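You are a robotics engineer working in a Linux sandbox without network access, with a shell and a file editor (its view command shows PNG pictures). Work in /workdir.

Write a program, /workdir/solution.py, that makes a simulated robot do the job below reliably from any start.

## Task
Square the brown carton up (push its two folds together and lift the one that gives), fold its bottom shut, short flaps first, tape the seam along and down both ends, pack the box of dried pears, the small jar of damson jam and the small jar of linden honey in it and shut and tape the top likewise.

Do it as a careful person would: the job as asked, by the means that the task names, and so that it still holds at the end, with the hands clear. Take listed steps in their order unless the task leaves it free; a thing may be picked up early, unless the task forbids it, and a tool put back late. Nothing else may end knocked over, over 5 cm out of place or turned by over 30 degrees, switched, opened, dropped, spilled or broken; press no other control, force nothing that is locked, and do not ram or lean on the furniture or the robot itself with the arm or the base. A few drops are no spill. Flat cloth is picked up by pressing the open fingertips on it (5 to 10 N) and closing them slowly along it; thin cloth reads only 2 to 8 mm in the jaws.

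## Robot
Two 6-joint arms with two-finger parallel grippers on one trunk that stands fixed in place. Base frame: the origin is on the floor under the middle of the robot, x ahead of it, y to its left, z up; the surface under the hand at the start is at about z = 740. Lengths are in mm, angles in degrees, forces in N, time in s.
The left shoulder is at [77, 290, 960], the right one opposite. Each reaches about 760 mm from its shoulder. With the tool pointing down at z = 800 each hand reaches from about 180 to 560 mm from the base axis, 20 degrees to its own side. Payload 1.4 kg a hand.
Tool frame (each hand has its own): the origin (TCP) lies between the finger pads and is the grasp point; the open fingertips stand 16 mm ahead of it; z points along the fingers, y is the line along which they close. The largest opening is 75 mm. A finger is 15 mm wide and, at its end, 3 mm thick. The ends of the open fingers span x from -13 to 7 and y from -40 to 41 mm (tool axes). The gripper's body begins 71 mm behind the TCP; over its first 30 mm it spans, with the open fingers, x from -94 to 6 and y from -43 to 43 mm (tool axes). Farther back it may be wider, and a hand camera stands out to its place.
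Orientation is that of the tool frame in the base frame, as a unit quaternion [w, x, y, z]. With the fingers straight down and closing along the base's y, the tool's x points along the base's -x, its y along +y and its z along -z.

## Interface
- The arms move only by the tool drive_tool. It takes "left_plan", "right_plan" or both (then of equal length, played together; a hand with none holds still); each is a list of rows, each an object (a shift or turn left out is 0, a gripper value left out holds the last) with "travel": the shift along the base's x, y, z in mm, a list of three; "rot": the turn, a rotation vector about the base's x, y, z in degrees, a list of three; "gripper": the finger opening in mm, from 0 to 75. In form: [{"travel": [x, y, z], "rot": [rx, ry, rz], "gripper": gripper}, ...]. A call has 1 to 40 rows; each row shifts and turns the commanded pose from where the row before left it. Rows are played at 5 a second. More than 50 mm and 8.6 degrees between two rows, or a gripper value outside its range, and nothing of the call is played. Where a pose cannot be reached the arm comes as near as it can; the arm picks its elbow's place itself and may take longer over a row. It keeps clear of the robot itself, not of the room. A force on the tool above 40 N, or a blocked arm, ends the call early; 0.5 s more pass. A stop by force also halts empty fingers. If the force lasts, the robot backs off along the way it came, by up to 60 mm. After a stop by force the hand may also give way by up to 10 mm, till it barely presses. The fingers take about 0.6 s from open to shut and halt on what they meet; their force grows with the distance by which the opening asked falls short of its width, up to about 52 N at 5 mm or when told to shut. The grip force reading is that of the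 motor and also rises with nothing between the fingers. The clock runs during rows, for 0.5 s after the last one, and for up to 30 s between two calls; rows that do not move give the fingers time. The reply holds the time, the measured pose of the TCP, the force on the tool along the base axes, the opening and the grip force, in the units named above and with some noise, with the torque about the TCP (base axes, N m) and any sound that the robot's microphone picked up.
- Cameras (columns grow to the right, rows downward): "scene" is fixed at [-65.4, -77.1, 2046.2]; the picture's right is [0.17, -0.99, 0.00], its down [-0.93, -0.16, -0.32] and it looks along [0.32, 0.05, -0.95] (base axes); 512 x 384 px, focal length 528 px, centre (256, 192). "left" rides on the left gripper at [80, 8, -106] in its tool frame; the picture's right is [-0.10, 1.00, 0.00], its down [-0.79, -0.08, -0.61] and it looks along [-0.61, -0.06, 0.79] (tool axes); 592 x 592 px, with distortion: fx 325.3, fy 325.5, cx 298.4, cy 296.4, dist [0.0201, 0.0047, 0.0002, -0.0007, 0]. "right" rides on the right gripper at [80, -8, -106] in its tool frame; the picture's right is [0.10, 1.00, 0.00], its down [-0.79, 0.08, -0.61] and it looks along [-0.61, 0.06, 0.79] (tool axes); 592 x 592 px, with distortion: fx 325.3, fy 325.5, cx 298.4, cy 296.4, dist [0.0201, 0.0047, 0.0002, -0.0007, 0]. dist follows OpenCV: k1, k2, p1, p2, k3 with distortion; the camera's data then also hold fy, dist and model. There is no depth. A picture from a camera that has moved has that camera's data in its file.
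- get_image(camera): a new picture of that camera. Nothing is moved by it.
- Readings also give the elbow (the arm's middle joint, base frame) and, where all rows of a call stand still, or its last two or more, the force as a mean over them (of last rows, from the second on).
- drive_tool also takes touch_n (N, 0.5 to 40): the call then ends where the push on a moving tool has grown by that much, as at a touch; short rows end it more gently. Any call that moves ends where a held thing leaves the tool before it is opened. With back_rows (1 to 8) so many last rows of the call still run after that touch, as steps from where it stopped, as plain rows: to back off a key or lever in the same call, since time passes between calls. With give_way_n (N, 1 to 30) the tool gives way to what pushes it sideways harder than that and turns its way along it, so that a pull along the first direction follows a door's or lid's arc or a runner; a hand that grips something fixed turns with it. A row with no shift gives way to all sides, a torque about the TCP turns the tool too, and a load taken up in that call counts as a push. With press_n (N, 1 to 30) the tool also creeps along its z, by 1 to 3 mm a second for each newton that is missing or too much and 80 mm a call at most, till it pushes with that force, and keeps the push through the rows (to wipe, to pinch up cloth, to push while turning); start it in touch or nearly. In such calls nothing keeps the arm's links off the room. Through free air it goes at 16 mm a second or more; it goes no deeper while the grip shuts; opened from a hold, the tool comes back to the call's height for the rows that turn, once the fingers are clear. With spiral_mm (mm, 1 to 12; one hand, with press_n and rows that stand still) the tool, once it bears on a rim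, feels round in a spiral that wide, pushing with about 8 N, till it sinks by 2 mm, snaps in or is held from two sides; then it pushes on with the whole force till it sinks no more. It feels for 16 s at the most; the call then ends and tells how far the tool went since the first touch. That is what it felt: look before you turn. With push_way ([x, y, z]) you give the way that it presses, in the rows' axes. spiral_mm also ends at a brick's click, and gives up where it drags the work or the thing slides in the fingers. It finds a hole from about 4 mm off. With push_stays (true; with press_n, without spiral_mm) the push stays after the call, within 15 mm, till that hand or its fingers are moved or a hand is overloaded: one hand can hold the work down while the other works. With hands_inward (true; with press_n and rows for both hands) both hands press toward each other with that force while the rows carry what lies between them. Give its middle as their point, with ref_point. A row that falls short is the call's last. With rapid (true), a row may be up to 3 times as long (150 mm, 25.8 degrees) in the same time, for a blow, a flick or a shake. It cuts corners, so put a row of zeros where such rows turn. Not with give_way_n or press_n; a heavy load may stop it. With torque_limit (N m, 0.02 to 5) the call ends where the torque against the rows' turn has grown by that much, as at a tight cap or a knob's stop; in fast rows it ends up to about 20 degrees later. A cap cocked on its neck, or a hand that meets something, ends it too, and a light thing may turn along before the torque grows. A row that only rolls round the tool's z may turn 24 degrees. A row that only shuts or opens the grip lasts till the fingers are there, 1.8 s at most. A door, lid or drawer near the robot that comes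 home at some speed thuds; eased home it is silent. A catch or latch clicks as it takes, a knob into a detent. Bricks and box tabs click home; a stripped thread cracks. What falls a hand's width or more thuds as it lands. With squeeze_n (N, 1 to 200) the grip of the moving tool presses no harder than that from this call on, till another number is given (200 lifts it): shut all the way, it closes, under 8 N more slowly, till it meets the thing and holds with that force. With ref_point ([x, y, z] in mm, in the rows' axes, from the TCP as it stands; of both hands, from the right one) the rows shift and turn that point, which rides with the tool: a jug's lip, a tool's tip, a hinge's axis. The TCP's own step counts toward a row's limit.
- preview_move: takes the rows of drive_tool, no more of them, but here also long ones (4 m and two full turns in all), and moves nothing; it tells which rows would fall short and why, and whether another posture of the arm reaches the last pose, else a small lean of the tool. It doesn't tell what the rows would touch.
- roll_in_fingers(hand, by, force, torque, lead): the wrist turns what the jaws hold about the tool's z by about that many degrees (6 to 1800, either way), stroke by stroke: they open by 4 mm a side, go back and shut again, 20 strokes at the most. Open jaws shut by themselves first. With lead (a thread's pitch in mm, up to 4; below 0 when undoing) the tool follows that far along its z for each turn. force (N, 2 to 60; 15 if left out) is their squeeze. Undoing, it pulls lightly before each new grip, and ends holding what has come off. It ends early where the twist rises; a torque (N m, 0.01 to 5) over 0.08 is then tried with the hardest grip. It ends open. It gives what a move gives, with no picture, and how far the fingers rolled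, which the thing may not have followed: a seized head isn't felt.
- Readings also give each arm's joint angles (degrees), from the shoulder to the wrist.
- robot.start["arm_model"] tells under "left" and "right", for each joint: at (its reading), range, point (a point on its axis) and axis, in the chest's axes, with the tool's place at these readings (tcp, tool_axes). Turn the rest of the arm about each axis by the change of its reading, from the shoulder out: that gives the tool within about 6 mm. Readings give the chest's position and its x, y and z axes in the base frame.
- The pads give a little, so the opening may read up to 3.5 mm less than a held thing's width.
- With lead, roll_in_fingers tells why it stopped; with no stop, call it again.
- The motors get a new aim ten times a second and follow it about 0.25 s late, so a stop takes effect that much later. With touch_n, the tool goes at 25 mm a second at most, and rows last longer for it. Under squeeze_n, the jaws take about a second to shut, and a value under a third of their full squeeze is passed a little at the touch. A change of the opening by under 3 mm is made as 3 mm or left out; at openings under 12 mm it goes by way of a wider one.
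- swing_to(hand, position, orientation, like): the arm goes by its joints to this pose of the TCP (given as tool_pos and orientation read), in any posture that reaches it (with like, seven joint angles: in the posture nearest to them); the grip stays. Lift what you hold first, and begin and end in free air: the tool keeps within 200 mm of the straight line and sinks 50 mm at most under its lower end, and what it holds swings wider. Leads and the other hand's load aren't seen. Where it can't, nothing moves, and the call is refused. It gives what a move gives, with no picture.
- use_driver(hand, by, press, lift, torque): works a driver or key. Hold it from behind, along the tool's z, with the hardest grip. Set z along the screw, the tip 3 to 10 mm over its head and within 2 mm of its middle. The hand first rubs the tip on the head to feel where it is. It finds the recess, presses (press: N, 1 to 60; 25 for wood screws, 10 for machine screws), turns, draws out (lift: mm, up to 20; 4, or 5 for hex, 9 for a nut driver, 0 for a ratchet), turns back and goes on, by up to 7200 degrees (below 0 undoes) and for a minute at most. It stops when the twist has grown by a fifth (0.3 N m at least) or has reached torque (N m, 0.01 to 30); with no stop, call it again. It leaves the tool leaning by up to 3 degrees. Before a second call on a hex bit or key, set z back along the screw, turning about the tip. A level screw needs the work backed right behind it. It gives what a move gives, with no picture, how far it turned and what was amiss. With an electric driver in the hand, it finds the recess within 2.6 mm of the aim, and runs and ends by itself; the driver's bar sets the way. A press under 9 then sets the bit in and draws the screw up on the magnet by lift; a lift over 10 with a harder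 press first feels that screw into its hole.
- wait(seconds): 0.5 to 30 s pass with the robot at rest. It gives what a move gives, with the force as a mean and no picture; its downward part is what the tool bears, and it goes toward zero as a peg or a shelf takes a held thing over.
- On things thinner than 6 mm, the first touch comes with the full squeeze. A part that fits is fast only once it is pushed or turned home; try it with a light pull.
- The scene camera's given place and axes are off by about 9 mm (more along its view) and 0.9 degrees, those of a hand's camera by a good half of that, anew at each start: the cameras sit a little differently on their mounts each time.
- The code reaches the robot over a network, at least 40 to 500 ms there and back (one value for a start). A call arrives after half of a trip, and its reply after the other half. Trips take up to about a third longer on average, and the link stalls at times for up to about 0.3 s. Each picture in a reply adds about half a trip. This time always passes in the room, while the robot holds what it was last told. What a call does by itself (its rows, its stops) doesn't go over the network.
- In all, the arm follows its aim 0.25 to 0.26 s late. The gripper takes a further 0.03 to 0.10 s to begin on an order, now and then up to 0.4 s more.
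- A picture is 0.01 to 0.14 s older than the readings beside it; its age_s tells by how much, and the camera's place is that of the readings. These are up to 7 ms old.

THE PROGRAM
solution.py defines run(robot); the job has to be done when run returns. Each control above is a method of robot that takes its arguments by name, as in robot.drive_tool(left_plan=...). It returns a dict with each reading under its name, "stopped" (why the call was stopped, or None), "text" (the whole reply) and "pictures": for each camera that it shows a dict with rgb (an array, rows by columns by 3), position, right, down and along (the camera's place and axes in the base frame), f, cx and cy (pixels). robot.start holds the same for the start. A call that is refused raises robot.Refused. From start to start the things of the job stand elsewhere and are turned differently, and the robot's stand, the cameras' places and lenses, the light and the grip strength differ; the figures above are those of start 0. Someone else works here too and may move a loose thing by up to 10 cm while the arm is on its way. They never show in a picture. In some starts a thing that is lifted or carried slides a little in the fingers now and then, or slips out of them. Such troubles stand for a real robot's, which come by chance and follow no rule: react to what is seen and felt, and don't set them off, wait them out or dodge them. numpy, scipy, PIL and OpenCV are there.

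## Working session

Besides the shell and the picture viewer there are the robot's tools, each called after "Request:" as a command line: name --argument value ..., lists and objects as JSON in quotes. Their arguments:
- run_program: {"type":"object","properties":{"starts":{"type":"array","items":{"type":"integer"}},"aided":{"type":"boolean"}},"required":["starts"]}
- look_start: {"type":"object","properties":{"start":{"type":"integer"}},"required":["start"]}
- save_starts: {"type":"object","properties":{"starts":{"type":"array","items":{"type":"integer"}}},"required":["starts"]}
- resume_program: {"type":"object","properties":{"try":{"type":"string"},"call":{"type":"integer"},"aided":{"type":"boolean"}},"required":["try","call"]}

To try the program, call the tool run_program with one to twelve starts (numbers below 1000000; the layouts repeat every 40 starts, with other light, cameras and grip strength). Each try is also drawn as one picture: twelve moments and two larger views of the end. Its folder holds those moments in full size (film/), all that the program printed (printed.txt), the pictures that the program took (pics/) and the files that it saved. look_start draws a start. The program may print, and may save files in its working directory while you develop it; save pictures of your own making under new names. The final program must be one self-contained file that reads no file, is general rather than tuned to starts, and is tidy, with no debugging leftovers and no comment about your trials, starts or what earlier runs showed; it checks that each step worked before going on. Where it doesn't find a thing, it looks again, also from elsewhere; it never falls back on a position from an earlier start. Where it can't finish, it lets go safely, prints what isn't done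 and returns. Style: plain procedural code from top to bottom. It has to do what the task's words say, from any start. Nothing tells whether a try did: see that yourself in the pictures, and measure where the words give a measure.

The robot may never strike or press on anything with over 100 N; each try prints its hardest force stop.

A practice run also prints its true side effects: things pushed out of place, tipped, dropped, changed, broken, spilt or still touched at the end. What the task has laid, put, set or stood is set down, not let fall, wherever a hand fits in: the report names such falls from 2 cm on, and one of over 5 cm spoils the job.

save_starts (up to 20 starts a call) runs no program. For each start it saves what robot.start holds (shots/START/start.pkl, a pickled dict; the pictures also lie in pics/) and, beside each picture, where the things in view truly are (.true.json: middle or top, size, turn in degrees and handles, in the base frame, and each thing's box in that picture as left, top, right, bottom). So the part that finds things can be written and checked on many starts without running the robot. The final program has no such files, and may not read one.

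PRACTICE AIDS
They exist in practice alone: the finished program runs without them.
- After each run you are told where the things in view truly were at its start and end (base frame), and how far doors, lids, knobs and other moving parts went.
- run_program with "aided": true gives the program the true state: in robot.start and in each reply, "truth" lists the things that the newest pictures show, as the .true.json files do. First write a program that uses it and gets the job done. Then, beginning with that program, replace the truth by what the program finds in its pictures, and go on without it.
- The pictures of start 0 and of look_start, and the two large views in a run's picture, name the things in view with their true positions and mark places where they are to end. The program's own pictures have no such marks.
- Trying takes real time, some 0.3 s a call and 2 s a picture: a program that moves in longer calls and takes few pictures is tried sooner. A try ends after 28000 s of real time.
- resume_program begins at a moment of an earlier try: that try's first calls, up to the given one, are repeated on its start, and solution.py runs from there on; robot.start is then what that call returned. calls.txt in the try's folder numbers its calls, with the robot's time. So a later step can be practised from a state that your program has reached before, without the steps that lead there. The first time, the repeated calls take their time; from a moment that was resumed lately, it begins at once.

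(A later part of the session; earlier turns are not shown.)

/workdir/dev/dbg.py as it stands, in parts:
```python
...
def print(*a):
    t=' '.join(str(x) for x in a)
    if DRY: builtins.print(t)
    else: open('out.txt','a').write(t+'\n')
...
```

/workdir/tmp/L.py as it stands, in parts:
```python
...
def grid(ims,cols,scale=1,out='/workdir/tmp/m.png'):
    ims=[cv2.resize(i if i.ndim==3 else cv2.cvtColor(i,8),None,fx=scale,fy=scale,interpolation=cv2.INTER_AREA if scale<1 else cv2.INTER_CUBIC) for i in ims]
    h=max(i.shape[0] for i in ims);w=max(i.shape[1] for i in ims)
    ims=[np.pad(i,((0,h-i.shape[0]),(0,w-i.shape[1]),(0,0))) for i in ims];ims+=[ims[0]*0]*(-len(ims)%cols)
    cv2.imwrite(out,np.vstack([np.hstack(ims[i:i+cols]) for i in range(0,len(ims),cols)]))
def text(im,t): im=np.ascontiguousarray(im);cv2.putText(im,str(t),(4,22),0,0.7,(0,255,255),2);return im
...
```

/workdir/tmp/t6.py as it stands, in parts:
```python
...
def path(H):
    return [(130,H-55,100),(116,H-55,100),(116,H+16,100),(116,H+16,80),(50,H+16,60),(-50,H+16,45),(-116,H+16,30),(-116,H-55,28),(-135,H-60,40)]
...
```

```bash
cd /workdir; cmp solution.py sol137.py && echo same; cat tmp/L.py; for s in 340 344 351; do ls runs/137_start$s/pics | grep png | tail -8; done; cat runs/137_start340/printed.txt
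```

```text
same
# load dev modules for offline work:  from L import *
import os,glob,pickle,json,sys,time
for _f in 'abcdefgh':
    if os.path.exists(f'/workdir/dev/{_f}.py'): exec(compile(open(f'/workdir/dev/{_f}.py').read(),f'/workdir/dev/{_f}.py','exec'))
np.set_printoptions(precision=1,suppress=True,linewidth=170)
def shots(run):
    S=pickle.load(open(glob.glob(f'/workdir/runs/{run}')[0]+'/shots.pkl','rb'))
    for d in S:
        d['rgb']=cv2.imdecode(d.pop('png'),1);h,w=d['rgb'].shape[:2];d['open']=np.unpackbits(d['openp'])[:h*w].reshape(h,w)>0;d['maps']={}
    return S
def draw(view,solids,col=(0,255,0),im=None):
    im=view['rgb'][:,:,::-1].copy() if im is None else im
    for s in solids:
        p,d=pixels(view,s)
        if d.min()>10: cv2.polylines(im,[cv2.convexHull(np.int32(p*16))],True,col,1,cv2.LINE_AA,4)
    return im
def grid(ims,cols,scale=1,out='/workdir/tmp/m.png'):
    ims=[cv2.resize(i if i.ndim==3 else cv2.cvtColor(i,8),None,fx=scale,fy=scale,interpolation=cv2.INTER_AREA if scale<1 else cv2.INTER_CUBIC) for i in ims]
    h=max(i.shape[0] for i in ims);w=max(i.shape[1] for i in ims)
    ims=[np.pad(i,((0,h-i.shape[0]),(0,w-i.shape[1]),(0,0))) for i in ims];ims+=[ims[0]*0]*(-len(ims)%cols)
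    cv2.imwrite(out,np.vstack([np.hstack(ims[i:i+cols]) for i in range(0,len(ims),cols)]))
def text(im,t): im=np.ascontiguousarray(im);cv2.putText(im,str(t),(4,22),0,0.7,(0,255,255),2);return im
def surveyed(run):
    S=shots(run);ARM.update(S[min(13,len(S)-1)]['arm']);V=S[:12]
    for v in V: v['place'],v['axes']=camera_pose(v)
    return V,S[11]['truth']
def layout(s):
    T={}
    for c in('scene','left','right'):
        for t in json.load(open(f'/workdir/shots/{s}/pics/000_{c}.true.json'))['things']: T[t['name'].replace('brown carton ','')]=t
    return T
def surveyed(run,k=16):
    S=shots(run);ARM.update(S[min(k,len(S)-1)]['arm']);V=S[:16]
    L=pickle.load(open(glob.glob(f'/workdir/runs/{run}')[0]+'/log.pkl','rb'));ARM.update(L[-1][3])
    for v in V: v['place'],v['axes']=camera_pose(v)
    balance(V);return V,S
def room(run):
    f=sorted(glob.glob(f'/workdir/runs/{run}/mark_*'),key=os.path.getmtime)[-1];g,kw,n=pickle.load(open(f,'rb'));ROOM.update(g['ROOM']);ARM.update(g['ARM']);return kw
def true_standing(T):
    a,b=vec(*T['brown carton']['centre']),vec(*T['back wall']['centre']);c=(a+b)/2;up=c[2]<830;k='top' if up else 'bottom'
    yaw=wrap(T['brown carton']['yaw']+70,180)-70;W=turn(UP,yaw)
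    fl=[0]*4
    for n in('front','right','back','left'):
        t=T.get(f'{n} {k} flap')
        if t:
            s,m,_=W.T@(vec(*t['centre'])-c);i=(2 if m>0 else 0) if n in('front','back') else (1 if s>0 else 3);fl[i]=t['now']
    return vec(c[0],c[1],yaw),(bearing(b-a)-yaw)%180,vec(*fl),up
def loaded(run,name,gap=75):
    """a view from a clean run's picture; needs room() first"""
    f=glob.glob(f'/workdir/runs/{run}/pics/{name}*.png')[0];P=json.load(open(f[:-4]+'.json'));cam='left' if 'left' in os.path.basename(f) else 'right';s=SIDE[cam]
    P['rgb']=cv2.imread(f)[:,:,::-1]
    A=Rotation.from_matrix(np.column_stack([P[k] for k in("right","down","along")])).as_matrix()
    M=Rotation.from_matrix(np.column_stack([(-0.10*s,1,0),(-0.79,-0.08*s,-0.61),(-0.61,-0.06*s,0.79)])).as_matrix()
    R=A@M.T;p=vec(*P['position'])-R@vec(80,8*s,-106);q=joints_for(cam,p,R)
    o='left' if cam=='right' else 'right';w=resting(o);ARM[o].update(q=joints(o,w),p=w['p'],R=w['R'],gap=75)
    a=ARM[cam];a['motors']=q;a['q']=q+give(cam,q)[0];a['p'],a['R']=true_pose(cam,a['q']);a['gap']=gap
    class Rb:
        def get_image(s,camera): return {'pictures':{camera:P}}
    return take(Rb(),cam)
for _n in('dbg_fit','dbg_gun','dbg_toppled','dbg'): globals().setdefault(_n,lambda *a:None)
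793_right.png
799_left.png
801_left.png
814_right.png
825_left.png
826_right.png
831_right.png
849_right.png
852_right.png
858_left.png
860_left.png
873_right.png
887_left.png
888_right.png
893_right.png
910_right.png
900_right.png
904_right.png
907_right.png
926_right.png
929_left.png
930_right.png
935_right.png
950_right.png
The carton is packed, shut and taped.
```

View /workdir/runs/137_start340/film.png

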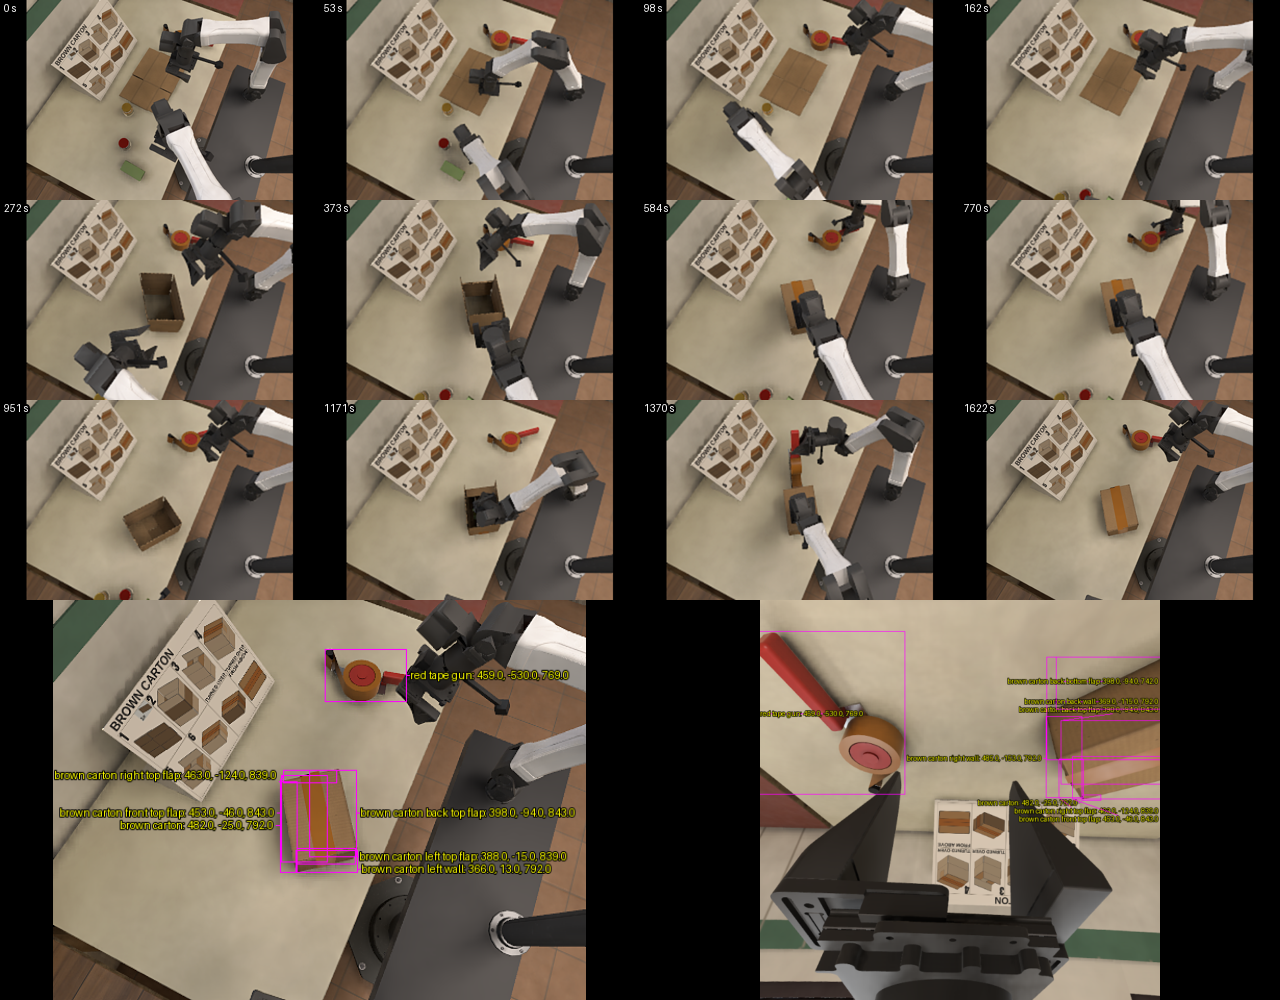

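```bash
cd /workdir; cat > tmp/e137.py <<'E'
import sys,glob,cv2,numpy as np,os
sys.path.insert(0,'/workdir/tmp')
from L import grid,text
ims=[]
for s in range(340,352):
    f=sorted(glob.glob(f'/workdir/runs/137_start{s}/film/*.png'))[-1]
    im=cv2.imread(f);ims.append(text(im,s))
print(ims[0].shape)
grid(ims,4,0.8,'/workdir/tmp/e_top.png')
for part,rng in enumerate((range(340,344),range(344,348),range(348,352))):
    ims=[]
    for s in rng:
        fs=sorted(glob.glob(f'/workdir/runs/137_start{s}/pics/*.png'),key=lambda f:int(os.path.basename(f).split('_')[0]))[-5:]
        ims+=[text(cv2.imread(f),f'{s} '+os.path.basename(f)[:-4]) for f in fs]
    grid(ims,5,0.6,f'/workdir/tmp/e_{part}.png')
E
python3 tmp/e137.py
```

```text
(400, 640, 3)
```

View /workdir/tmp/e_top.png

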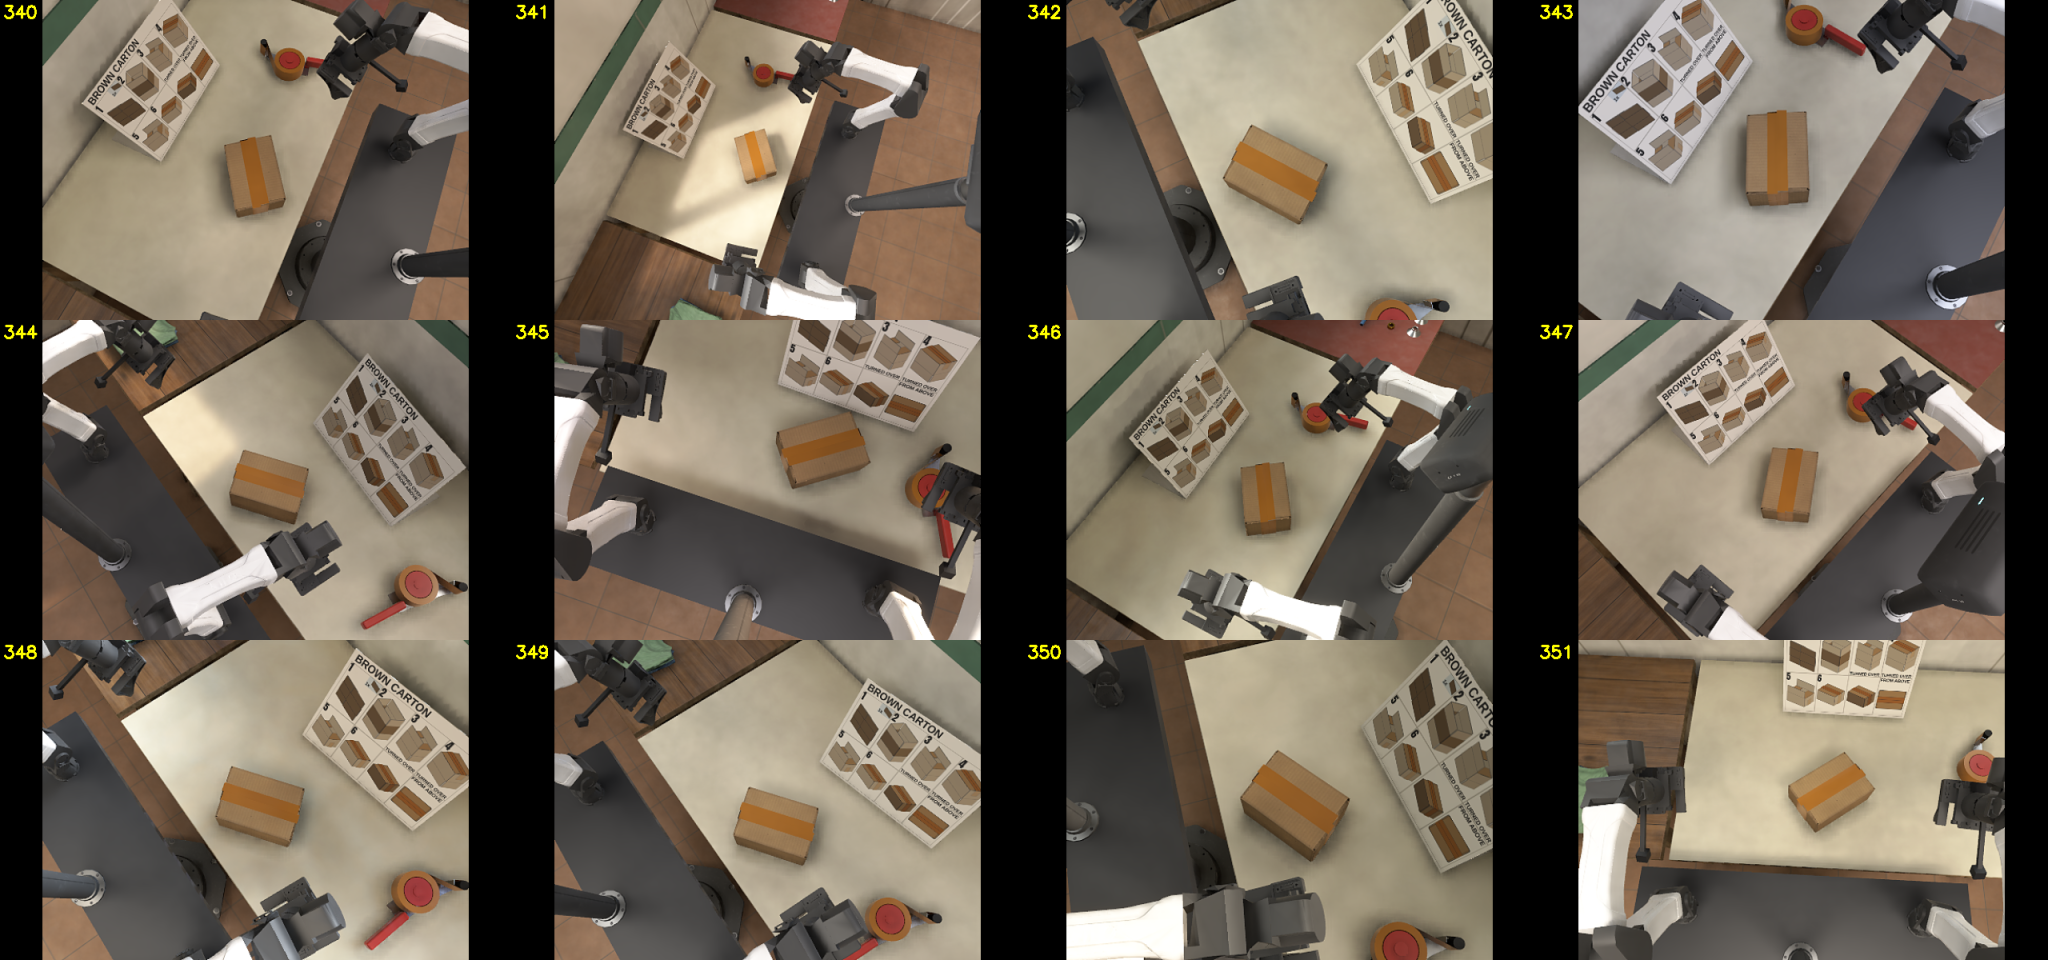

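View /workdir/tmp/e_0.png

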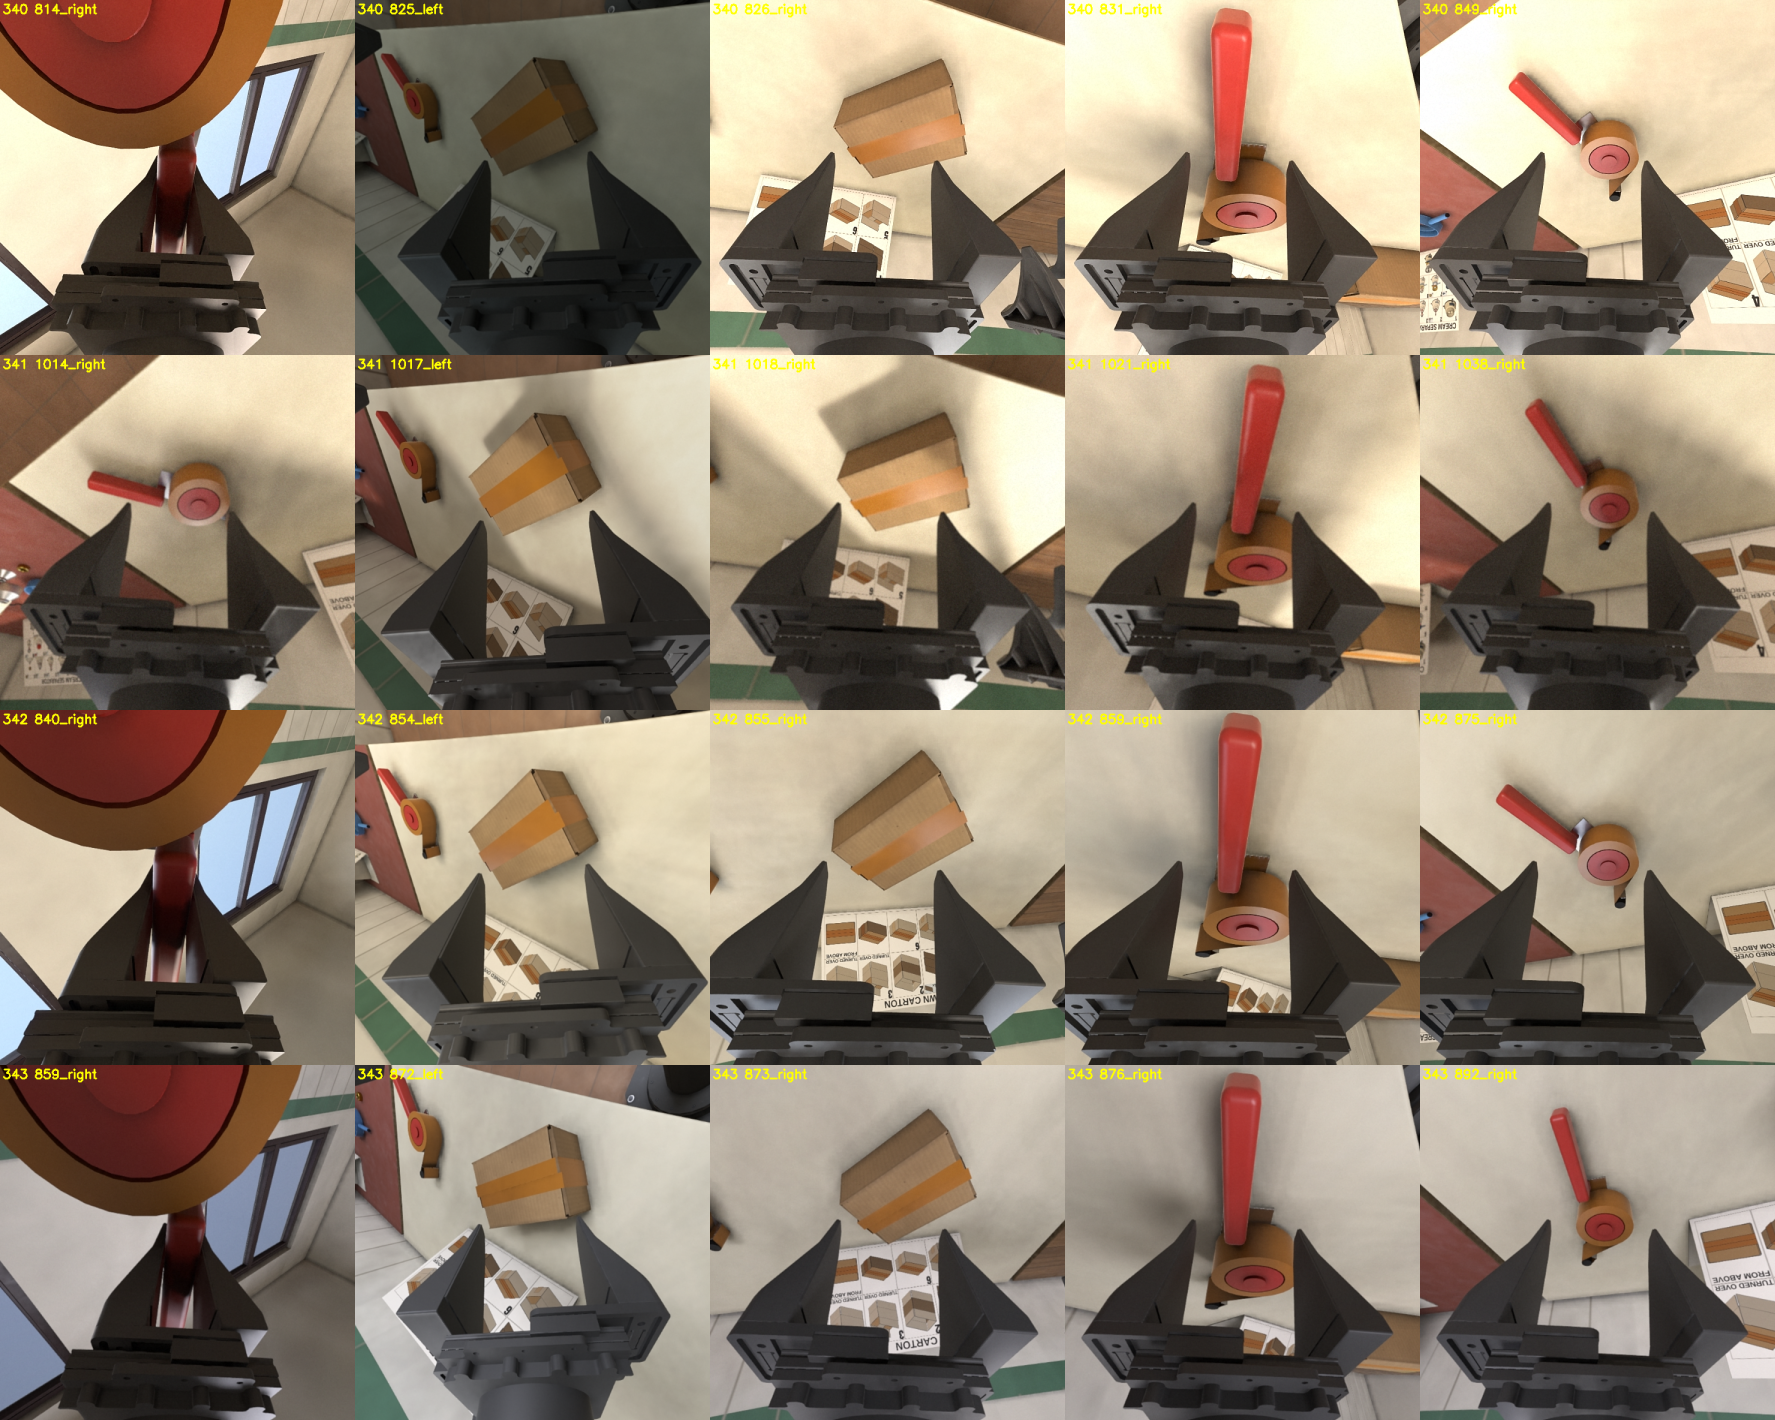

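```bash
cd /workdir; grep -n "^def " solution.py | sed -n 1,200p | awk -F'[ (:]' '{printf "%s:%s  ",$1,$3}'; echo; sed -n '/^def run(/,$p' solution.py; ls runs/137_start340/pics | grep png | tr '\n' ' '
```

```text
31:vec  35:length  39:unit  43:wrap  47:bearing  51:twist  56:turn  60:turn_between  64:tool  69:frame  76:block  80:drum  94:placed  98:gripper_solids  105:joints_for  123:links  136:pose_for  141:give  158:true_pose  163:joints  167:margin  176:note  188:where  192:anchor  204:off_goal  210:start_afresh  217:at  223:moved  227:between  233:swing  240:play  277:command  284:rows_for  292:go  320:settle  336:grip  342:pause  348:arm_solids  358:pixels  365:outline  375:camera_pose  384:take  400:matches  422:set_errors  430:calibrate  476:ramp  480:hues  486:sample  494:table_grid  499:balance  510:with_glare  520:tint  538:plan_view  547:on_table  551:spot_of  556:search  571:standing_out  578:climb  588:fit  607:carton_solids  624:lying_solids  633:near  637:inside_table  642:against_table  649:find_flat  664:find_gun  677:find_fallen_gun  712:beside_gun  717:find_good  726:fit_toppled  730:find_toppled  749:find_edges  761:find_lying  769:standing_solids  774:find_standing  793:find_tumbled  806:flap_angles  819:find_held_gun  832:tape_seen  840:find_roller  858:around  863:outward  868:first_fit  882:raised  889:over_to  895:crowded  900:travel  914:resting  918:rest  922:viewing  930:look  943:look_round  955:footprint  962:room_round  969:hand_room  978:touch_table  997:find_all  1006:recalibrate  1018:survey  1034:seek_gun  1047:seek  1062:backed  1066:grasp_at  1071:carried  1076:choose_grasp  1085:pick  1120:let_go  1128:loose_grasps  1137:packing_grasps  1144:parked  1151:hinders_box  1157:ways_to_park  1175:slide_box  1198:is_toppled  1212:lay_handier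  1231:raise_jar  1255:park  1286:make_room  1293:look_flat  1302:dragging  1307:follow_paths  1312:steer  1323:lay_out  1343:fold_hands  1355:both  1359:square_up  1385:look_lying  1403:work_pose  1408:stand_up  1443:look_standing  1455:shift_carton  1474:shove_round  1493:turn_carton  1515:crease_short  1532:on_short  1540:on_long  1548:astride  1554:against  1560:push_long  1575:fold_shorts  1602:shut_right  1614:fold_flaps  1643:fold  1667:gun_grasps  1676:off_carton  1682:gun_stand  1687:gun_on_end  1691:hold_gun  1696:lay_gun  1703:carry_gun  1714:nudge_gun  1736:tip_gun  1757:flip_gun  1776:move_gun  1800:raise_gun  1811:rolling  1818:shift_roller  1827:aim_roller  1842:tape_seam  1877:lower_gun  1884:check_gun  1892:holding_gun  1897:is_taped  1909:tape  1924:gun_ready  1931:tumble  1960:turn_over  1974:put_in  1997:lies_inside  2006:pack  2019:free_hands  2043:tidy_up  2062:carry_out  2076:run  
def run(robot):
    note(robot.start)
    for hand in ARM:
        start_afresh(robot, hand)
    for done, step in enumerate(STEPS):
        if not carry_out(robot, *step):
            print("Not done: %s." % ", ".join(title for title, *_ in STEPS[done:]))
            return
    print("The carton is packed, shut and taped.")
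000_left.png 000_right.png 000_scene.png 007_left.png 008_right.png 011_left.png 012_right.png 016_left.png 017_right.png 021_left.png 022_right.png 025_left.png 026_right.png 030_left.png 031_right.png 035_left.png 036_right.png 040_left.png 041_right.png 057_left.png 068_left.png 074_left.png 095_left.png 101_left.png 117_left.png 121_right.png 129_right.png 136_left.png 137_right.png 151_left.png 152_right.png 170_left.png 171_right.png 174_left.png 175_right.png 192_left.png 193_right.png 208_left.png 209_right.png 219_left.png 220_right.png 271_left.png 272_right.png 276_right.png 288_right.png 292_left.png 293_right.png 298_right.png 303_right.png 307_right.png 314_left.png 316_left.png 330_right.png 344_left.png 345_right.png 348_left.png 349_right.png 359_left.png 360_right.png 369_left.png 370_right.png 380_left.png 381_right.png 386_right.png 391_right.png 394_right.png 400_left.png 402_left.png 414_right.png 425_left.png 426_right.png 429_left.png 430_right.png 441_left.png 442_right.png 445_left.png 446_right.png 457_left.png 458_right.png 468_left.png 469_right.png 473_left.png 474_right.png 487_left.png 488_right.png 494_left.png 520_left.png 523_left.png 524_right.png 530_left.png 561_left.png 564_left.png 565_right.png 570_left.png 598_left.png 601_left.png 602_right.png 616_left.png 617_right.png 631_left.png 632_right.png 644_left.png 645_right.png 656_left.png 657_right.png 696_left.png 697_right.png 700_left.png 701_right.png 703_right.png 709_right.png 712_right.png 719_left.png 721_left.png 735_right.png 748_left.png 749_right.png 752_left.png 753_right.png 763_left.png 764_right.png 773_left.png 774_right.png 782_left.png 783_right.png 785_right.png 790_right.png 793_right.png 799_left.png 801_left.png 814_right.png 825_left.png 826_right.png 831_right.png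 849_right.png 
```

```bash
cd /workdir; sed -n '1640,1990p' solution.py
```

```text
    go(robot, **{hand: [on_long(pose, hinge, s, ALONG[s], angle) for angle in (85, 55, 20)] for hand, s in SIDE.items()}, speed=45)


def fold(robot, upright):
    """Fold the flaps that are on top, the short ones first, so that they stay more than half shut."""
    for end in (1, -1):
        if ("creased", upright, end) not in ROOM:
            crease_short(robot, shift_carton(robot, upright, OPEN, work_pose(), 25), HINGE[upright], end)
            ROOM["creased", upright, end] = True
    if ("begun", upright) not in ROOM:
        pose = shift_carton(robot, upright, CREASED, work_pose())
        ROOM["begun", upright] = True
        fold_flaps(robot, pose, upright, 0, 0)
    for _ in range(3):
        pose = look_standing(robot, upright, FOLDED)
        angles = flap_angles(ROOM["views"], pose, HINGE[upright])
        if min(angles) > 40:
            return
        fold_flaps(robot, shift_carton(robot, upright, CREASED, work_pose()) if angles[0] < 20 else pose, upright, *angles)
    raise Trouble("the long flaps do not stay folded")


# ---------------------------------------------------------------- taping

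ROLLER = vec(141.5, -50.5, 29)                       # the gun's roller, in the axes of the lying gun


def gun_grasps(pose, way, places, tilts):
    """Grasps of the gun's handle with the hand's camera behind it (-1), or over its nose as needed for taping (1).

    On an overturned gun, the fingers keep behind the side plate, and more so with their broad side toward it."""
    nose = turn(UP, pose[2]) @ X
    return [grasp_at(pose, vec(along, -18 * ROOM["face"], 7), frame(nose * np.tan(np.radians(tilt)) - UP, way * nose), TIP)
            for along in places for tilt in tilts if ROOM["face"] > 0 or ROOM["face"] and along < tilt - (50 if way > 0 else 105)]


def off_carton(*waypoints):
    """Whether the hand keeps clear of the standing carton."""
    points = np.vstack([HAND @ w["R"].T + w["p"] for w in waypoints]) - spot_of(ROOM["carton"])
    return (np.abs(points @ turn(UP, ROOM["carton"][2])) > (120, 90, ROOM["clear"] - TABLE - 15)).any(1).all()


def gun_stand():
    """Where the gun lies between its uses: clear of the work, and turned so that the right hand can take it for taping."""
    return vec(ROOM["work"] - 5, -550, 42)


def gun_on_end():
    return rolling(vec(ROOM["work"] + 25, -420, -68), 0, 0, 48, 100)


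def hold_gun(foot, axes):
    """Note where the gun's foot and axes are in those of the right hand."""
    ROOM["held"], ARM["right"]["load"] = (foot, axes), (3.8, foot + axes @ vec(10, 0, 29))


def lay_gun(robot, goal):
    go(robot, right=holding_gun(goal, 16), speed=70, exact=True)
    go(robot, right=holding_gun(goal, -1), speed=25)
    let_go(robot, "right", 55)
    ROOM["gun"], ROOM["astray"]["gun"] = goal, False


def carry_gun(robot, goal):
    """Carry the held gun close over the table, as far toward a pose as the arm allows, and lay it down."""
    start, angle = ROOM["gun"], wrap(goal[2] - ROOM["gun"][2])
    courses = [np.linspace(start, (*(start + share * (goal - start))[:2], start[2] + part * whole), 9) + np.outer((0, 2, 3, 3, 3, 3, 3, 2, 0), bow * X)
               for share in (1, 0.6, 0.3) for part in (1, 0.6, 0.3, 0) for whole in (angle, angle - np.copysign(360, angle))
               for bow in (0, 6, 12) if abs(whole) < 250]
    course = max(courses, key=lambda poses: min(2, margin("right", *[holding_gun(p, 18) for p in poses])))
    go(robot, right=[holding_gun(p, 18) for p in course], speed=70, spin=25)
    lay_gun(robot, course[-1])


def nudge_gun(robot):
    """Draw the gun nearer with a fingertip on its roll or behind its handle, or behind its roll if it stands on an edge."""
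    pose, ahead = ROOM["gun"], unit(outward("right", ROOM["gun"]))
    across, hub = turn(UP, pose[2]) @ Y, spot_of(pose, ROLL * (1, ROOM["face"], 1) + 55 * UP)
    behind, pull = np.copysign(1, across @ ahead) * across, vec(ROOM["work"] + 10, -470, hub[2]) - hub
    point = spot_of(pose, (-70, -18 * ROOM["face"], 15)) if ROOM["face"] else spot_of(pose, (35, 0, 80)) + 25 * behind
    # A steep finger takes the roll along by its rubber; a flat one reaches farther but has to hook over a rim.
    rims = [hub + 69 * ahead - 10 * UP, spot_of(pose, (-45, -18 * ROOM["face"], 30)) + 24 * behind][:1 + (behind @ ahead > 0.8)]
    holds = [(dip, 0, hub + 25 * unit(pull)) for dip in (83, 76, 69, 62)] + list(itertools.product(range(52, 20, -6), (90, -90), rims))

    def options():
        for dip, roll, spot in holds if ROOM["face"] else ():
            on, end = (at(spot + share * pull, tool(bearing(ahead), dip, roll), 0, -7 * UP) for share in (0, 0.5 if roll else 0.85))
            yield [moved(on, 35 * UP, 0), *dragging([on, end], 4), moved(end), moved(end, 50 * UP)]
        for dip, roll in itertools.product(range(83, 40, -7), (0, 90 * np.sign(-across @ ahead))):
            start, end = point + (32 + 30 * (behind @ ahead) / np.tan(np.radians(dip))) * behind, point - 85 * unit(behind + 0.7 * ahead)
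            yield [at(tip, tool(bearing(ahead), dip, roll), 0) for tip in (start + 50 * UP, start, end, end + 12 * behind + 60 * UP)]

    ROOM["astray"]["gun"] = True
    follow_paths(robot, {"right": first_fit("right", options(), 3)}, TABLE + 260)


def tip_gun(robot):
    """Take the gun that stands on an edge by its roll or handle, lead it to a free place, and lean it over onto its side plate."""
    pose, (hub, roll, handle, corners) = ROOM["gun"], ROOM["lie"]
    pivot, holds = roll * X - 27 * hub, ((roll - 2 * hub, 38), (handle, 6))
    for swerve, tilt, way, (point, depth) in itertools.product(around(0, -180, 180, 30), around(0, -48, 48, 12), (1, -1), holds):
        R = frame(X * np.tan(np.radians(tilt)) - UP, way * X)
        tcp, start, end = point - depth * R @ UP, vec(*spot_of(pose, pivot)[:2], pose[2]), vec(ROOM["work"] + 30, -460, pose[2] + swerve)
        path = [at(spot_of(p), turn(UP, p[2]) @ turn(np.cross(hub, UP), lean) @ R, spot=(pivot - tcp) @ R)
                for p, lean in ((start, 0), (end - swerve * UP, 0), (end - swerve / 2 * UP, 0), (end, 0), (end, 25), (end, 50))]
        whole = [backed(path[0], 50, 75), *path, backed(path[-1], 50)]
        if cdist(HAND[HAND[:, 2] < -58], (corners - tcp) @ R).min() > 28 and off_carton(*whole) and margin("right", *whole) > 3:
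            ROOM["astray"]["gun"] = True
            travel(robot, TABLE + 260, right=whole[0])
            go(robot, right=path[0], speed=28)
            if grip(robot, "right", 0, 30) > 20:
                go(robot, right=path, speed=60, spin=20)
            let_go(robot, "right", ARM["right"]["gap"] / 2 + 37)
            return
    nudge_gun(robot)


def flip_gun(robot):
    """Turn the overturned gun over its nose: it pivots in slack fingers while it leans on the table, and is held fast between."""
    def tipped(angle, lean, lift):
        cos, sin = np.cos(np.radians(angle)), np.sin(np.radians(angle))
        place = pose - np.interp(angle, (48, 132), (0, 38)) * UP
        W = turn(UP, place[2]) @ turn(X, np.interp(angle, (48, 90, 132), (0, 25, 0)))
        height = 29 * abs(cos) + 12 * sin - (W @ turn(Y, angle) @ (ROLLER * (1, ROOM["face"], 1) - handle))[2] + lift
        return at(spot_of(place, handle * (cos, 1, 0) + height * UP), W @ turn(Y, 21 - lean) @ axes.T, spot=foot + axes @ handle)

    if not pick(robot, "gun", lambda place: gun_grasps(place, -1, (-102,), (21,))):
        raise Trouble("the overturned tape gun is out of reach")
    pose, (foot, axes), handle = ROOM["gun"], ROOM["held"], vec(-110, -18 * ROOM["face"], 29)
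    for weight, squeeze, steps in ((2, 6, ((0, 21, 0), (48, 33, 0))), (3.8, 200, ((48, 33, 14), (132, -51, 14))), (2, 6, ((132, -51, 0), (180, -15, 0)))):
        ARM["right"]["load"] = (weight, TIP)
        grip(robot, "right", 0, squeeze)
        go(robot, right=[tipped(*step) for step in np.linspace(*steps, 7)], speed=70, spin=25)
    let_go(robot, "right", 55)


def move_gun(robot, goal):
    """Bring the lying gun to a pose, the right way up."""
    def grasps(pose):
        ways = gun_grasps(pose, -1, (-60, -80, -100), around(15, -15, 45, 6)) + gun_grasps(pose, 1, (-52, -80), around(1, -23, 13, 6))
        return sorted(filter(off_carton, ways), key=lambda w: -min(4, margin("right", carried(w, pose, aim), carried(w, pose, aim, 18))) // 4)

    if ROOM["astray"].get("gun"):
        seek_gun(robot)
    for _ in range(12):
        aim = goal if ROOM["face"] > 0 else vec(400, -458, -99)
        if not ROOM["face"]:
            tip_gun(robot)
        elif length((ROOM["gun"] - aim)[:2]) < 22 and abs(wrap(ROOM["gun"][2] - aim[2])) < 7:
            if ROOM["face"] > 0:
                return
            flip_gun(robot)
        elif pick(robot, "gun", grasps):
            carry_gun(robot, aim)
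        else:
            nudge_gun(robot)
        seek_gun(robot)
    raise Trouble("the tape gun could not be brought to its place")


def raise_gun(robot, pose):
    """Take the gun for taping, turn it nose down close over the table, and lift it beside the carton."""
    if not pick(robot, "gun", lambda place: gun_grasps(place, 1, (-52,), (1, 6, -4, 11))):
        raise Trouble("the tape gun is out of reach")
    check_gun(robot)
    go(robot, right=holding_gun(ROOM["gun"], 30), speed=60)
    go(robot, right=swing("right", gun_on_end()), speed=120)
    check_gun(robot)
    go(robot, right=gun_ready(pose), speed=90)


def rolling(pose, hinge, along, height, pitch, forward=0, down=0, aside=0):
    """The gun's roller at a place along the seam and above the flaps' folds, its nose pitched down."""
    W, (foot, axes) = turn(UP, pose[2]), ROOM["held"]
    return at(spot_of(pose, (along, aside, hinge + height)), W @ turn(Y, pitch) @ turn(X, 90) @ axes.T, None,
              W @ vec(forward, 0, -down), foot + axes @ ROLLER)


def shift_roller(error):
    """Note that the roller lies this far from where it was reckoned to be, as the gun has turned or slid in the fingers."""
    foot, axes = ROOM["held"]
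    reckoned = foot + axes @ ROLLER
    found = reckoned + ARM["right"]["R"].T @ error
    axes = twist(np.degrees(np.cross(unit(reckoned), unit(found)))) @ axes
    ROOM["held"] = (found - axes @ ROLLER, axes)


def aim_roller(robot, pose, hinge):
    """Hold the roller beyond the seam's far end, where the left camera sees how far off the seam it is."""
    before = take(robot, "left")
    for _ in range(3):
        hover = rolling(pose, hinge, 130, 36, 100)
        go(robot, right=[hover] * 3, speed=80)
        error = find_roller(before, take(robot, "left"), where("right", hover["spot"]), turn(UP, pose[2]))
        if error is None:
            return
        shift_roller(error)
        if length(error) < 12:
            return
    raise Trouble("the roller could not be aimed at the seam")


def tape_seam(robot, pose, hinge):
    """With the left hand holding the flaps shut, roll tape up the far end and along the seam past its middle.

    Gives how often the tape was heard to unreel on the end wall."""
    def on_flaps(along, height, opening=None, down=0):
        return at(spot_of(pose, (along, 0, hinge + height)), tool(pose[2], 54), opening, -down * UP)

    def roll(*steps):
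        return both(robot, *[against("left", rolling(pose, hinge, *step)) for step in steps], speed=40, spin=20).count("rip")

    travel(robot, TABLE + hinge + 80, left=on_flaps(-35, 62, 66))
    go(robot, left=[on_flaps(-35, *step) for step in ((36, 66), (20, 60, 6), (8, 55, 10), (8, 55, 16))], speed=40)
    if where("left")[2] > TABLE + hinge + 20:
        raise Trouble("the flaps do not lie flat")
    aim_roller(robot, pose, hinge)
    go(robot, right=[rolling(pose, hinge, *step) for step in ((150, 20, 102), (150, -30, 104), (134, -46, 108))], speed=80, exact=True)
    rips, seam = 0, turn(UP, pose[2]) @ X
    for force, aside in ((5, 0), (6.5, -8), (8, 8)):
        if rips < 2:
            rips += roll(*[(along, -46, 108, -push, 0, aside) for along, push in ((122, 0), (116, 2), (116, force))])
            shift_roller(seam * np.clip((spot_of(pose, 116 * X) - where("right", ARM["right"]["goal"]["spot"])) @ seam, -20, 20))
            rips += roll((116, -8, 108, -force, 0, aside), (120, -8, 108, 0, 0, aside))
    # The tape may hold the roller back so far that it comes down on the corner and rolls off it.
    for along in (90, 82, 74):
        roll((122, 12, 106), (along + 16, 24, 102), (along + 2, 24, 98), (along, 16, 98, 0, 2), (along, 16, 98, 0, 5))
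        if off_goal("right") @ (seam - UP) < 18:
            break
    roll((24, 16, 98, -1, 5))
    go(robot, left=[on_flaps(-35, 8), on_flaps(-35, 18), on_flaps(-76, 18), on_flaps(-76, 8, 55, 8)], speed=60)
    roll((-22, 16, 98, -1, 5))
    go(robot, right=[rolling(pose, hinge, *step) for step in ((-20, 45, 100), (110, 45, 100, 0, 0, -40))] + [gun_ready(pose)], speed=90)
    go(robot, left=[on_flaps(-76, 8), raised("left", on_flaps(-76, 60), 0)], speed=60)
    return rips


def lower_gun(robot):
    check_gun(robot)
    go(robot, right=gun_on_end(), speed=90)
    go(robot, right=swing("right", holding_gun(gun_stand(), 30)), speed=120)
    lay_gun(robot, gun_stand())


def check_gun(robot):
    """See how the gun sits in the fingers."""
    seen = find_held_gun(take(robot, "right"), ROOM["held"])
    if seen is None or ARM["right"]["gap"] < 15:
        raise Trouble("the tape gun slipped from the fingers")
    hold_gun(*seen)


def holding_gun(pose, lift):
    """The waypoint at which the held gun lies level above a pose."""
    return at(spot_of(pose, lift * UP), turn(UP, pose[2]) @ ROOM["held"][1].T, spot=ROOM["held"][0])


def is_taped(robot, upright, second):
    """Whether tape was heard to unreel on the end wall and is seen along the far half of the seam, or along all of it."""
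    if not ROOM.get(("rips", upright, second)):
        return False
    pose, hinge = look_standing(robot, upright, SHUT), HINGE[upright]
    top, wanted = (hinge + BOARD) * UP, np.arange(8) >= (0 if second else 4)
    seen = tape_seen(ROOM["views"], pose, top, Y)
    if not seen[wanted].all():
        seen |= tape_seen(look(robot, spot_of(pose, top), 400, 42, aside=15, height=TABLE + hinge + 60), pose, top, Y)
    return seen[wanted].all()


def tape(robot, upright, second):
    """Tape one half of the seam that is on top and down its end; for the second half, turn the carton round first."""
    hinge, ROOM["clear"] = HINGE[upright], TABLE + HINGE[upright] + 70
    move_gun(robot, gun_stand())
    if not is_taped(robot, upright, second):
        pose = turn_carton(robot, upright, work_pose()) if second else look_standing(robot, upright, FOLDED)
        raise_gun(robot, pose)
        ROOM["rips", upright, second] = ROOM.get(("rips", upright, second), 0) + tape_seam(robot, pose, hinge)
        lower_gun(robot)
        if not is_taped(robot, upright, second):
            raise Trouble("the tape did not stick all along")
    if not second:
        ROOM["carton"] = ROOM["carton"] + (0, 0, 180)


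def gun_ready(pose):
    """The gun held nose down beside the carton's far end."""
    return rolling(pose, HINGE[False], 150, 10, 100, aside=-110)


# ---------------------------------------------------------------- turning the carton over and packing it

def tumble(robot, pose, turns):
    """Lift the carton by a fingertip on each end, a little off its middle, ease it through a quarter turn and set it down."""
    ahead, start, high, end = (28, 112, 163, 100) if turns == 2 else (-2 * turns, 75, 129, 84)
    # The carton has to stay on the table even if it swings through a half turn at once.
    goal = vec(max(ROOM["work"] - 44, ROOM["near"] + 66) if turns == 2 else ROOM["work"] + 5, -88, pose[2])
    # The fingertips' gap to the carton, their height, their roll together and against each other, and their push.
    steps = ((20, start, -27, 0, 0), (6, start, -27, 0, 0), (0, start, -27, 0, 2), (0, start, -27, 0, 7), (0, high, -27, 0, 7),
             (0, high, 27, 0, 7), (0, high, 12, 20, 7), (0, high, 12, -20, 7), (0, high, 12, 20, 7), (0, high - 8, 20, 0, 7),
             (0, end + 8, 27, 0, 7), (0, end - 2, 27, 0, 5), (0, end - 2, 27, 0, 0), (22, end + 8, 8, 0, 0), (24, 205, 0, 0, 0))

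    def options(hand):
        def axes(dip, aside, middle, roll, rub=0):
            return tool(bearing(inward) + s * aside, dip, s * (np.sign(turns) * roll - middle) + rub)

        def slant(posture):
            """The fingertips' rubber meets the card only while this stays below 1."""
            return max(np.abs(((inward @ axes(*posture, roll))[:2] - (0.2, 0)) / (0.37, 0.27)).max() for roll in (-27, 0, 27))

        s = SIDE[hand]
        inward = s * turn(UP, pose[2]) @ X
        for posture in sorted(itertools.product((12, 15, 18, 22, 26), range(0, 26, 5), (55, 65, 75, 85)), key=slant):
            path = [at(spot_of(place, (0, ahead, height)) - (104 + away) * inward, axes(*posture, roll, rub), 0, force * inward)
                    for place, (away, height, roll, rub, force) in zip([pose] * 5 + [goal] * 10, steps)]
            if all(hand_room(hand, w) > 5 and (HAND @ w["R"].T + w["p"])[:, 2].min() > TABLE + 10 for w in path):
                yield path

    follow_paths(robot, {hand: first_fit(hand, options(hand), 4) for hand in ARM}, TABLE + HINGE[False] + 40)


def turn_over(robot):
    """Turn the bottom-up carton upright in two quarter turns."""
    if "tumbling" not in ROOM:
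        ROOM["tumbling"] = turn_carton(robot, False, vec(ROOM["work"] - 14, -78, -95))
    for aside in (-20, -20, -20, 0, 20, 0, -20):
        seen = find_tumbled(look(robot, spot_of(ROOM["carton"], 90 * UP), 440, 50, None, aside, TABLE + 230), ROOM["carton"])
        if seen:
            ROOM["carton"], turns = seen
            if not turns:
                return
            tumble(robot, *seen)
    raise Trouble("the carton did not come upright")


def put_in(robot, pose, name, end):
    """Stand one of the goods on the carton's floor: a jar at either end (-1, 1), or the box across the middle (0)."""
    def inside(height, along=62):
        return at(spot_of(pose, (along * end, 0 if end else -8, 2 * BOARD + height)), tool(pose[2] + 90 + 90 * end, 90), spot=grasp["spot"])

    rest(robot, "right")
    park(robot, name, True)
    grasp = pick(robot, name, lambda place: packing_grasps(name, place))
    if grasp is None:
        raise Trouble("the %s is out of reach" % name)
    high = TABLE + HINGE[True] + 155
    go(robot, left=raised("left", grasp, TABLE + 130), speed=100)
    go(robot, left=over_to("left", raised("left", inside(0, 38), high - 5), high), speed=120, exact=True)
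    for w in (raised("left", inside(125, 42), 0), inside(72), inside(40), inside(15)):
        go(robot, left=[w, w], speed=45)
        if off_goal("left")[2] > 14:
            raise Trouble("the %s met something on its way into the carton" % name)
```

```bash
cd /workdir; cat > tmp/e137b.py <<'E'
import sys,glob,cv2,numpy as np,os,json,re
sys.path.insert(0,'/workdir/tmp')
from L import grid,text
ims=[]
for s in range(340,352):
    im=cv2.imread(f'/workdir/runs/137_start{s}/film.png')[600:,640:]
    ims.append(text(im,s))
grid(ims,4,0.8,'/workdir/tmp/e_end.png')
ims=[]
for s in range(340,352):
    fs=sorted(glob.glob(f'/workdir/runs/137_start{s}/pics/*left.png'),key=lambda f:int(os.path.basename(f).split('_')[0]))
    im=cv2.imread(fs[-1])[40:340,140:460]
    ims.append(text(cv2.resize(im,None,fx=1.5,fy=1.5,interpolation=cv2.INTER_CUBIC),s))
grid(ims,4,1,'/workdir/tmp/e_left.png')
E
python3 tmp/e137b.py; sed -n '1990,2076p' solution.py
```

```text
            raise Trouble("the %s met something on its way into the carton" % name)
        go(robot, left=w, exact=True)
    go(robot, left=inside(-3), speed=25)
    let_go(robot, "left", 56)
    go(robot, left=raised("left", inside(135), 0), speed=80)


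def lies_inside(robot, pose, name):
    """Whether a look from above shows one of the goods in the carton."""
    def within(grid):
        return (np.abs((grid - spot_of(pose)) @ turn(UP, pose[2]))[..., :2] < (95, 65)).all(-1)

    seen = find_good(look(robot, spot_of(pose, 60 * UP), 340, 82, ("left",)), name, within)
    return seen is not None and within(spot_of(seen))


def pack(robot, name, end):
    ROOM["clear"] = TABLE + HINGE[True] + 100
    pose = shift_carton(robot, True, OPEN, vec(ROOM["work"], 20, -126), 8 * abs(end))
    if ("carried", name) not in ROOM or not lies_inside(robot, pose, name):
        ROOM["carried", name] = True
        put_in(robot, pose, name, end)
        if not lies_inside(robot, pose, name):
            raise Trouble("the %s is not seen in the carton" % name)
    ROOM[name] = None


# ---------------------------------------------------------------- the job

def free_hands(robot):
    """Let go of the carton, put back what a hand carries, and draw both hands back."""
    for k, hand in enumerate(sorted(ARM, key=lambda hand: ARM[hand]["load"][0]) * 2):
        arm, aside = ARM[hand], 30 * (k > 1) * SIDE[hand] * Y
        if k > 1 and length(where(hand, 0 * UP) - resting(hand)["p"]) < 30:
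            continue
        try:
            pause(robot, 0.5)
            start_afresh(robot, hand)
            if arm["load"][0] and arm["gap"] > 12:
                go(robot, **{hand: first_fit(hand, ([moved(backed(arm["goal"], far), 15 * UP)] for far in (130, 80, 30, 0)))}, speed=60)
                travel(robot, TABLE + (250 if hand == "left" else 150), False, **{hand: raised(hand, moved(arm["taken"], 110 * UP), 0)})
                go(robot, **{hand: moved(arm["taken"])}, speed=28)
                let_go(robot, hand, 60)
            elif not arm["load"][0] and where(hand)[2] < TABLE + 260:
                grip(robot, hand, min(arm["gap"] + 20, 75))
                ways = [[moved(backed(arm["goal"], far), aside)] for far in (95, 70, 45, 25, 0)]
                go(robot, **{hand: first_fit(hand, [way for way in ways[:2] if hand_room(hand, way[0]) > 10] + ways[2:], 2)}, speed=60)
            arm["load"] = (0, TIP)
            travel(robot, TABLE + 270, False, **{hand: resting(hand)})
        except (Trouble, robot.Refused) as trouble:
            print("The %s hand could not be drawn back: %s." % (hand, trouble))


def tidy_up(robot):
    move_gun(robot, ROOM["home"])
    rest(robot, *ARM)


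STEPS = [("finding the things", survey),
         ("making room", make_room),
         ("squaring the carton up", stand_up),
         ("folding the bottom", fold, False),
         ("taping one half of the bottom", tape, False, False),
         ("taping the other half of the bottom", tape, False, True),
         ("turning the carton over", turn_over),
         *[("packing the " + name, pack, name, end) for name, end in zip(GOODS, (0, -1, 1))],
         ("folding the top", fold, True),
         ("taping one half of the top", tape, True, False),
         ("taping the other half of the top", tape, True, True),
         ("putting the tape gun back", tidy_up)]


def carry_out(robot, title, step, *details):
    """Do a step, and begin it anew after a mishap; gives whether it worked."""
    for _ in range(7):
        try:
            step(robot, *details)
            return True
        except (Trouble, robot.Refused) as trouble:
            print("Trouble in %s: %s." % (title, trouble))
            free_hands(robot)
            if any(arm["load"][0] for arm in ARM.values()):
                break
    return False


def run(robot):
```

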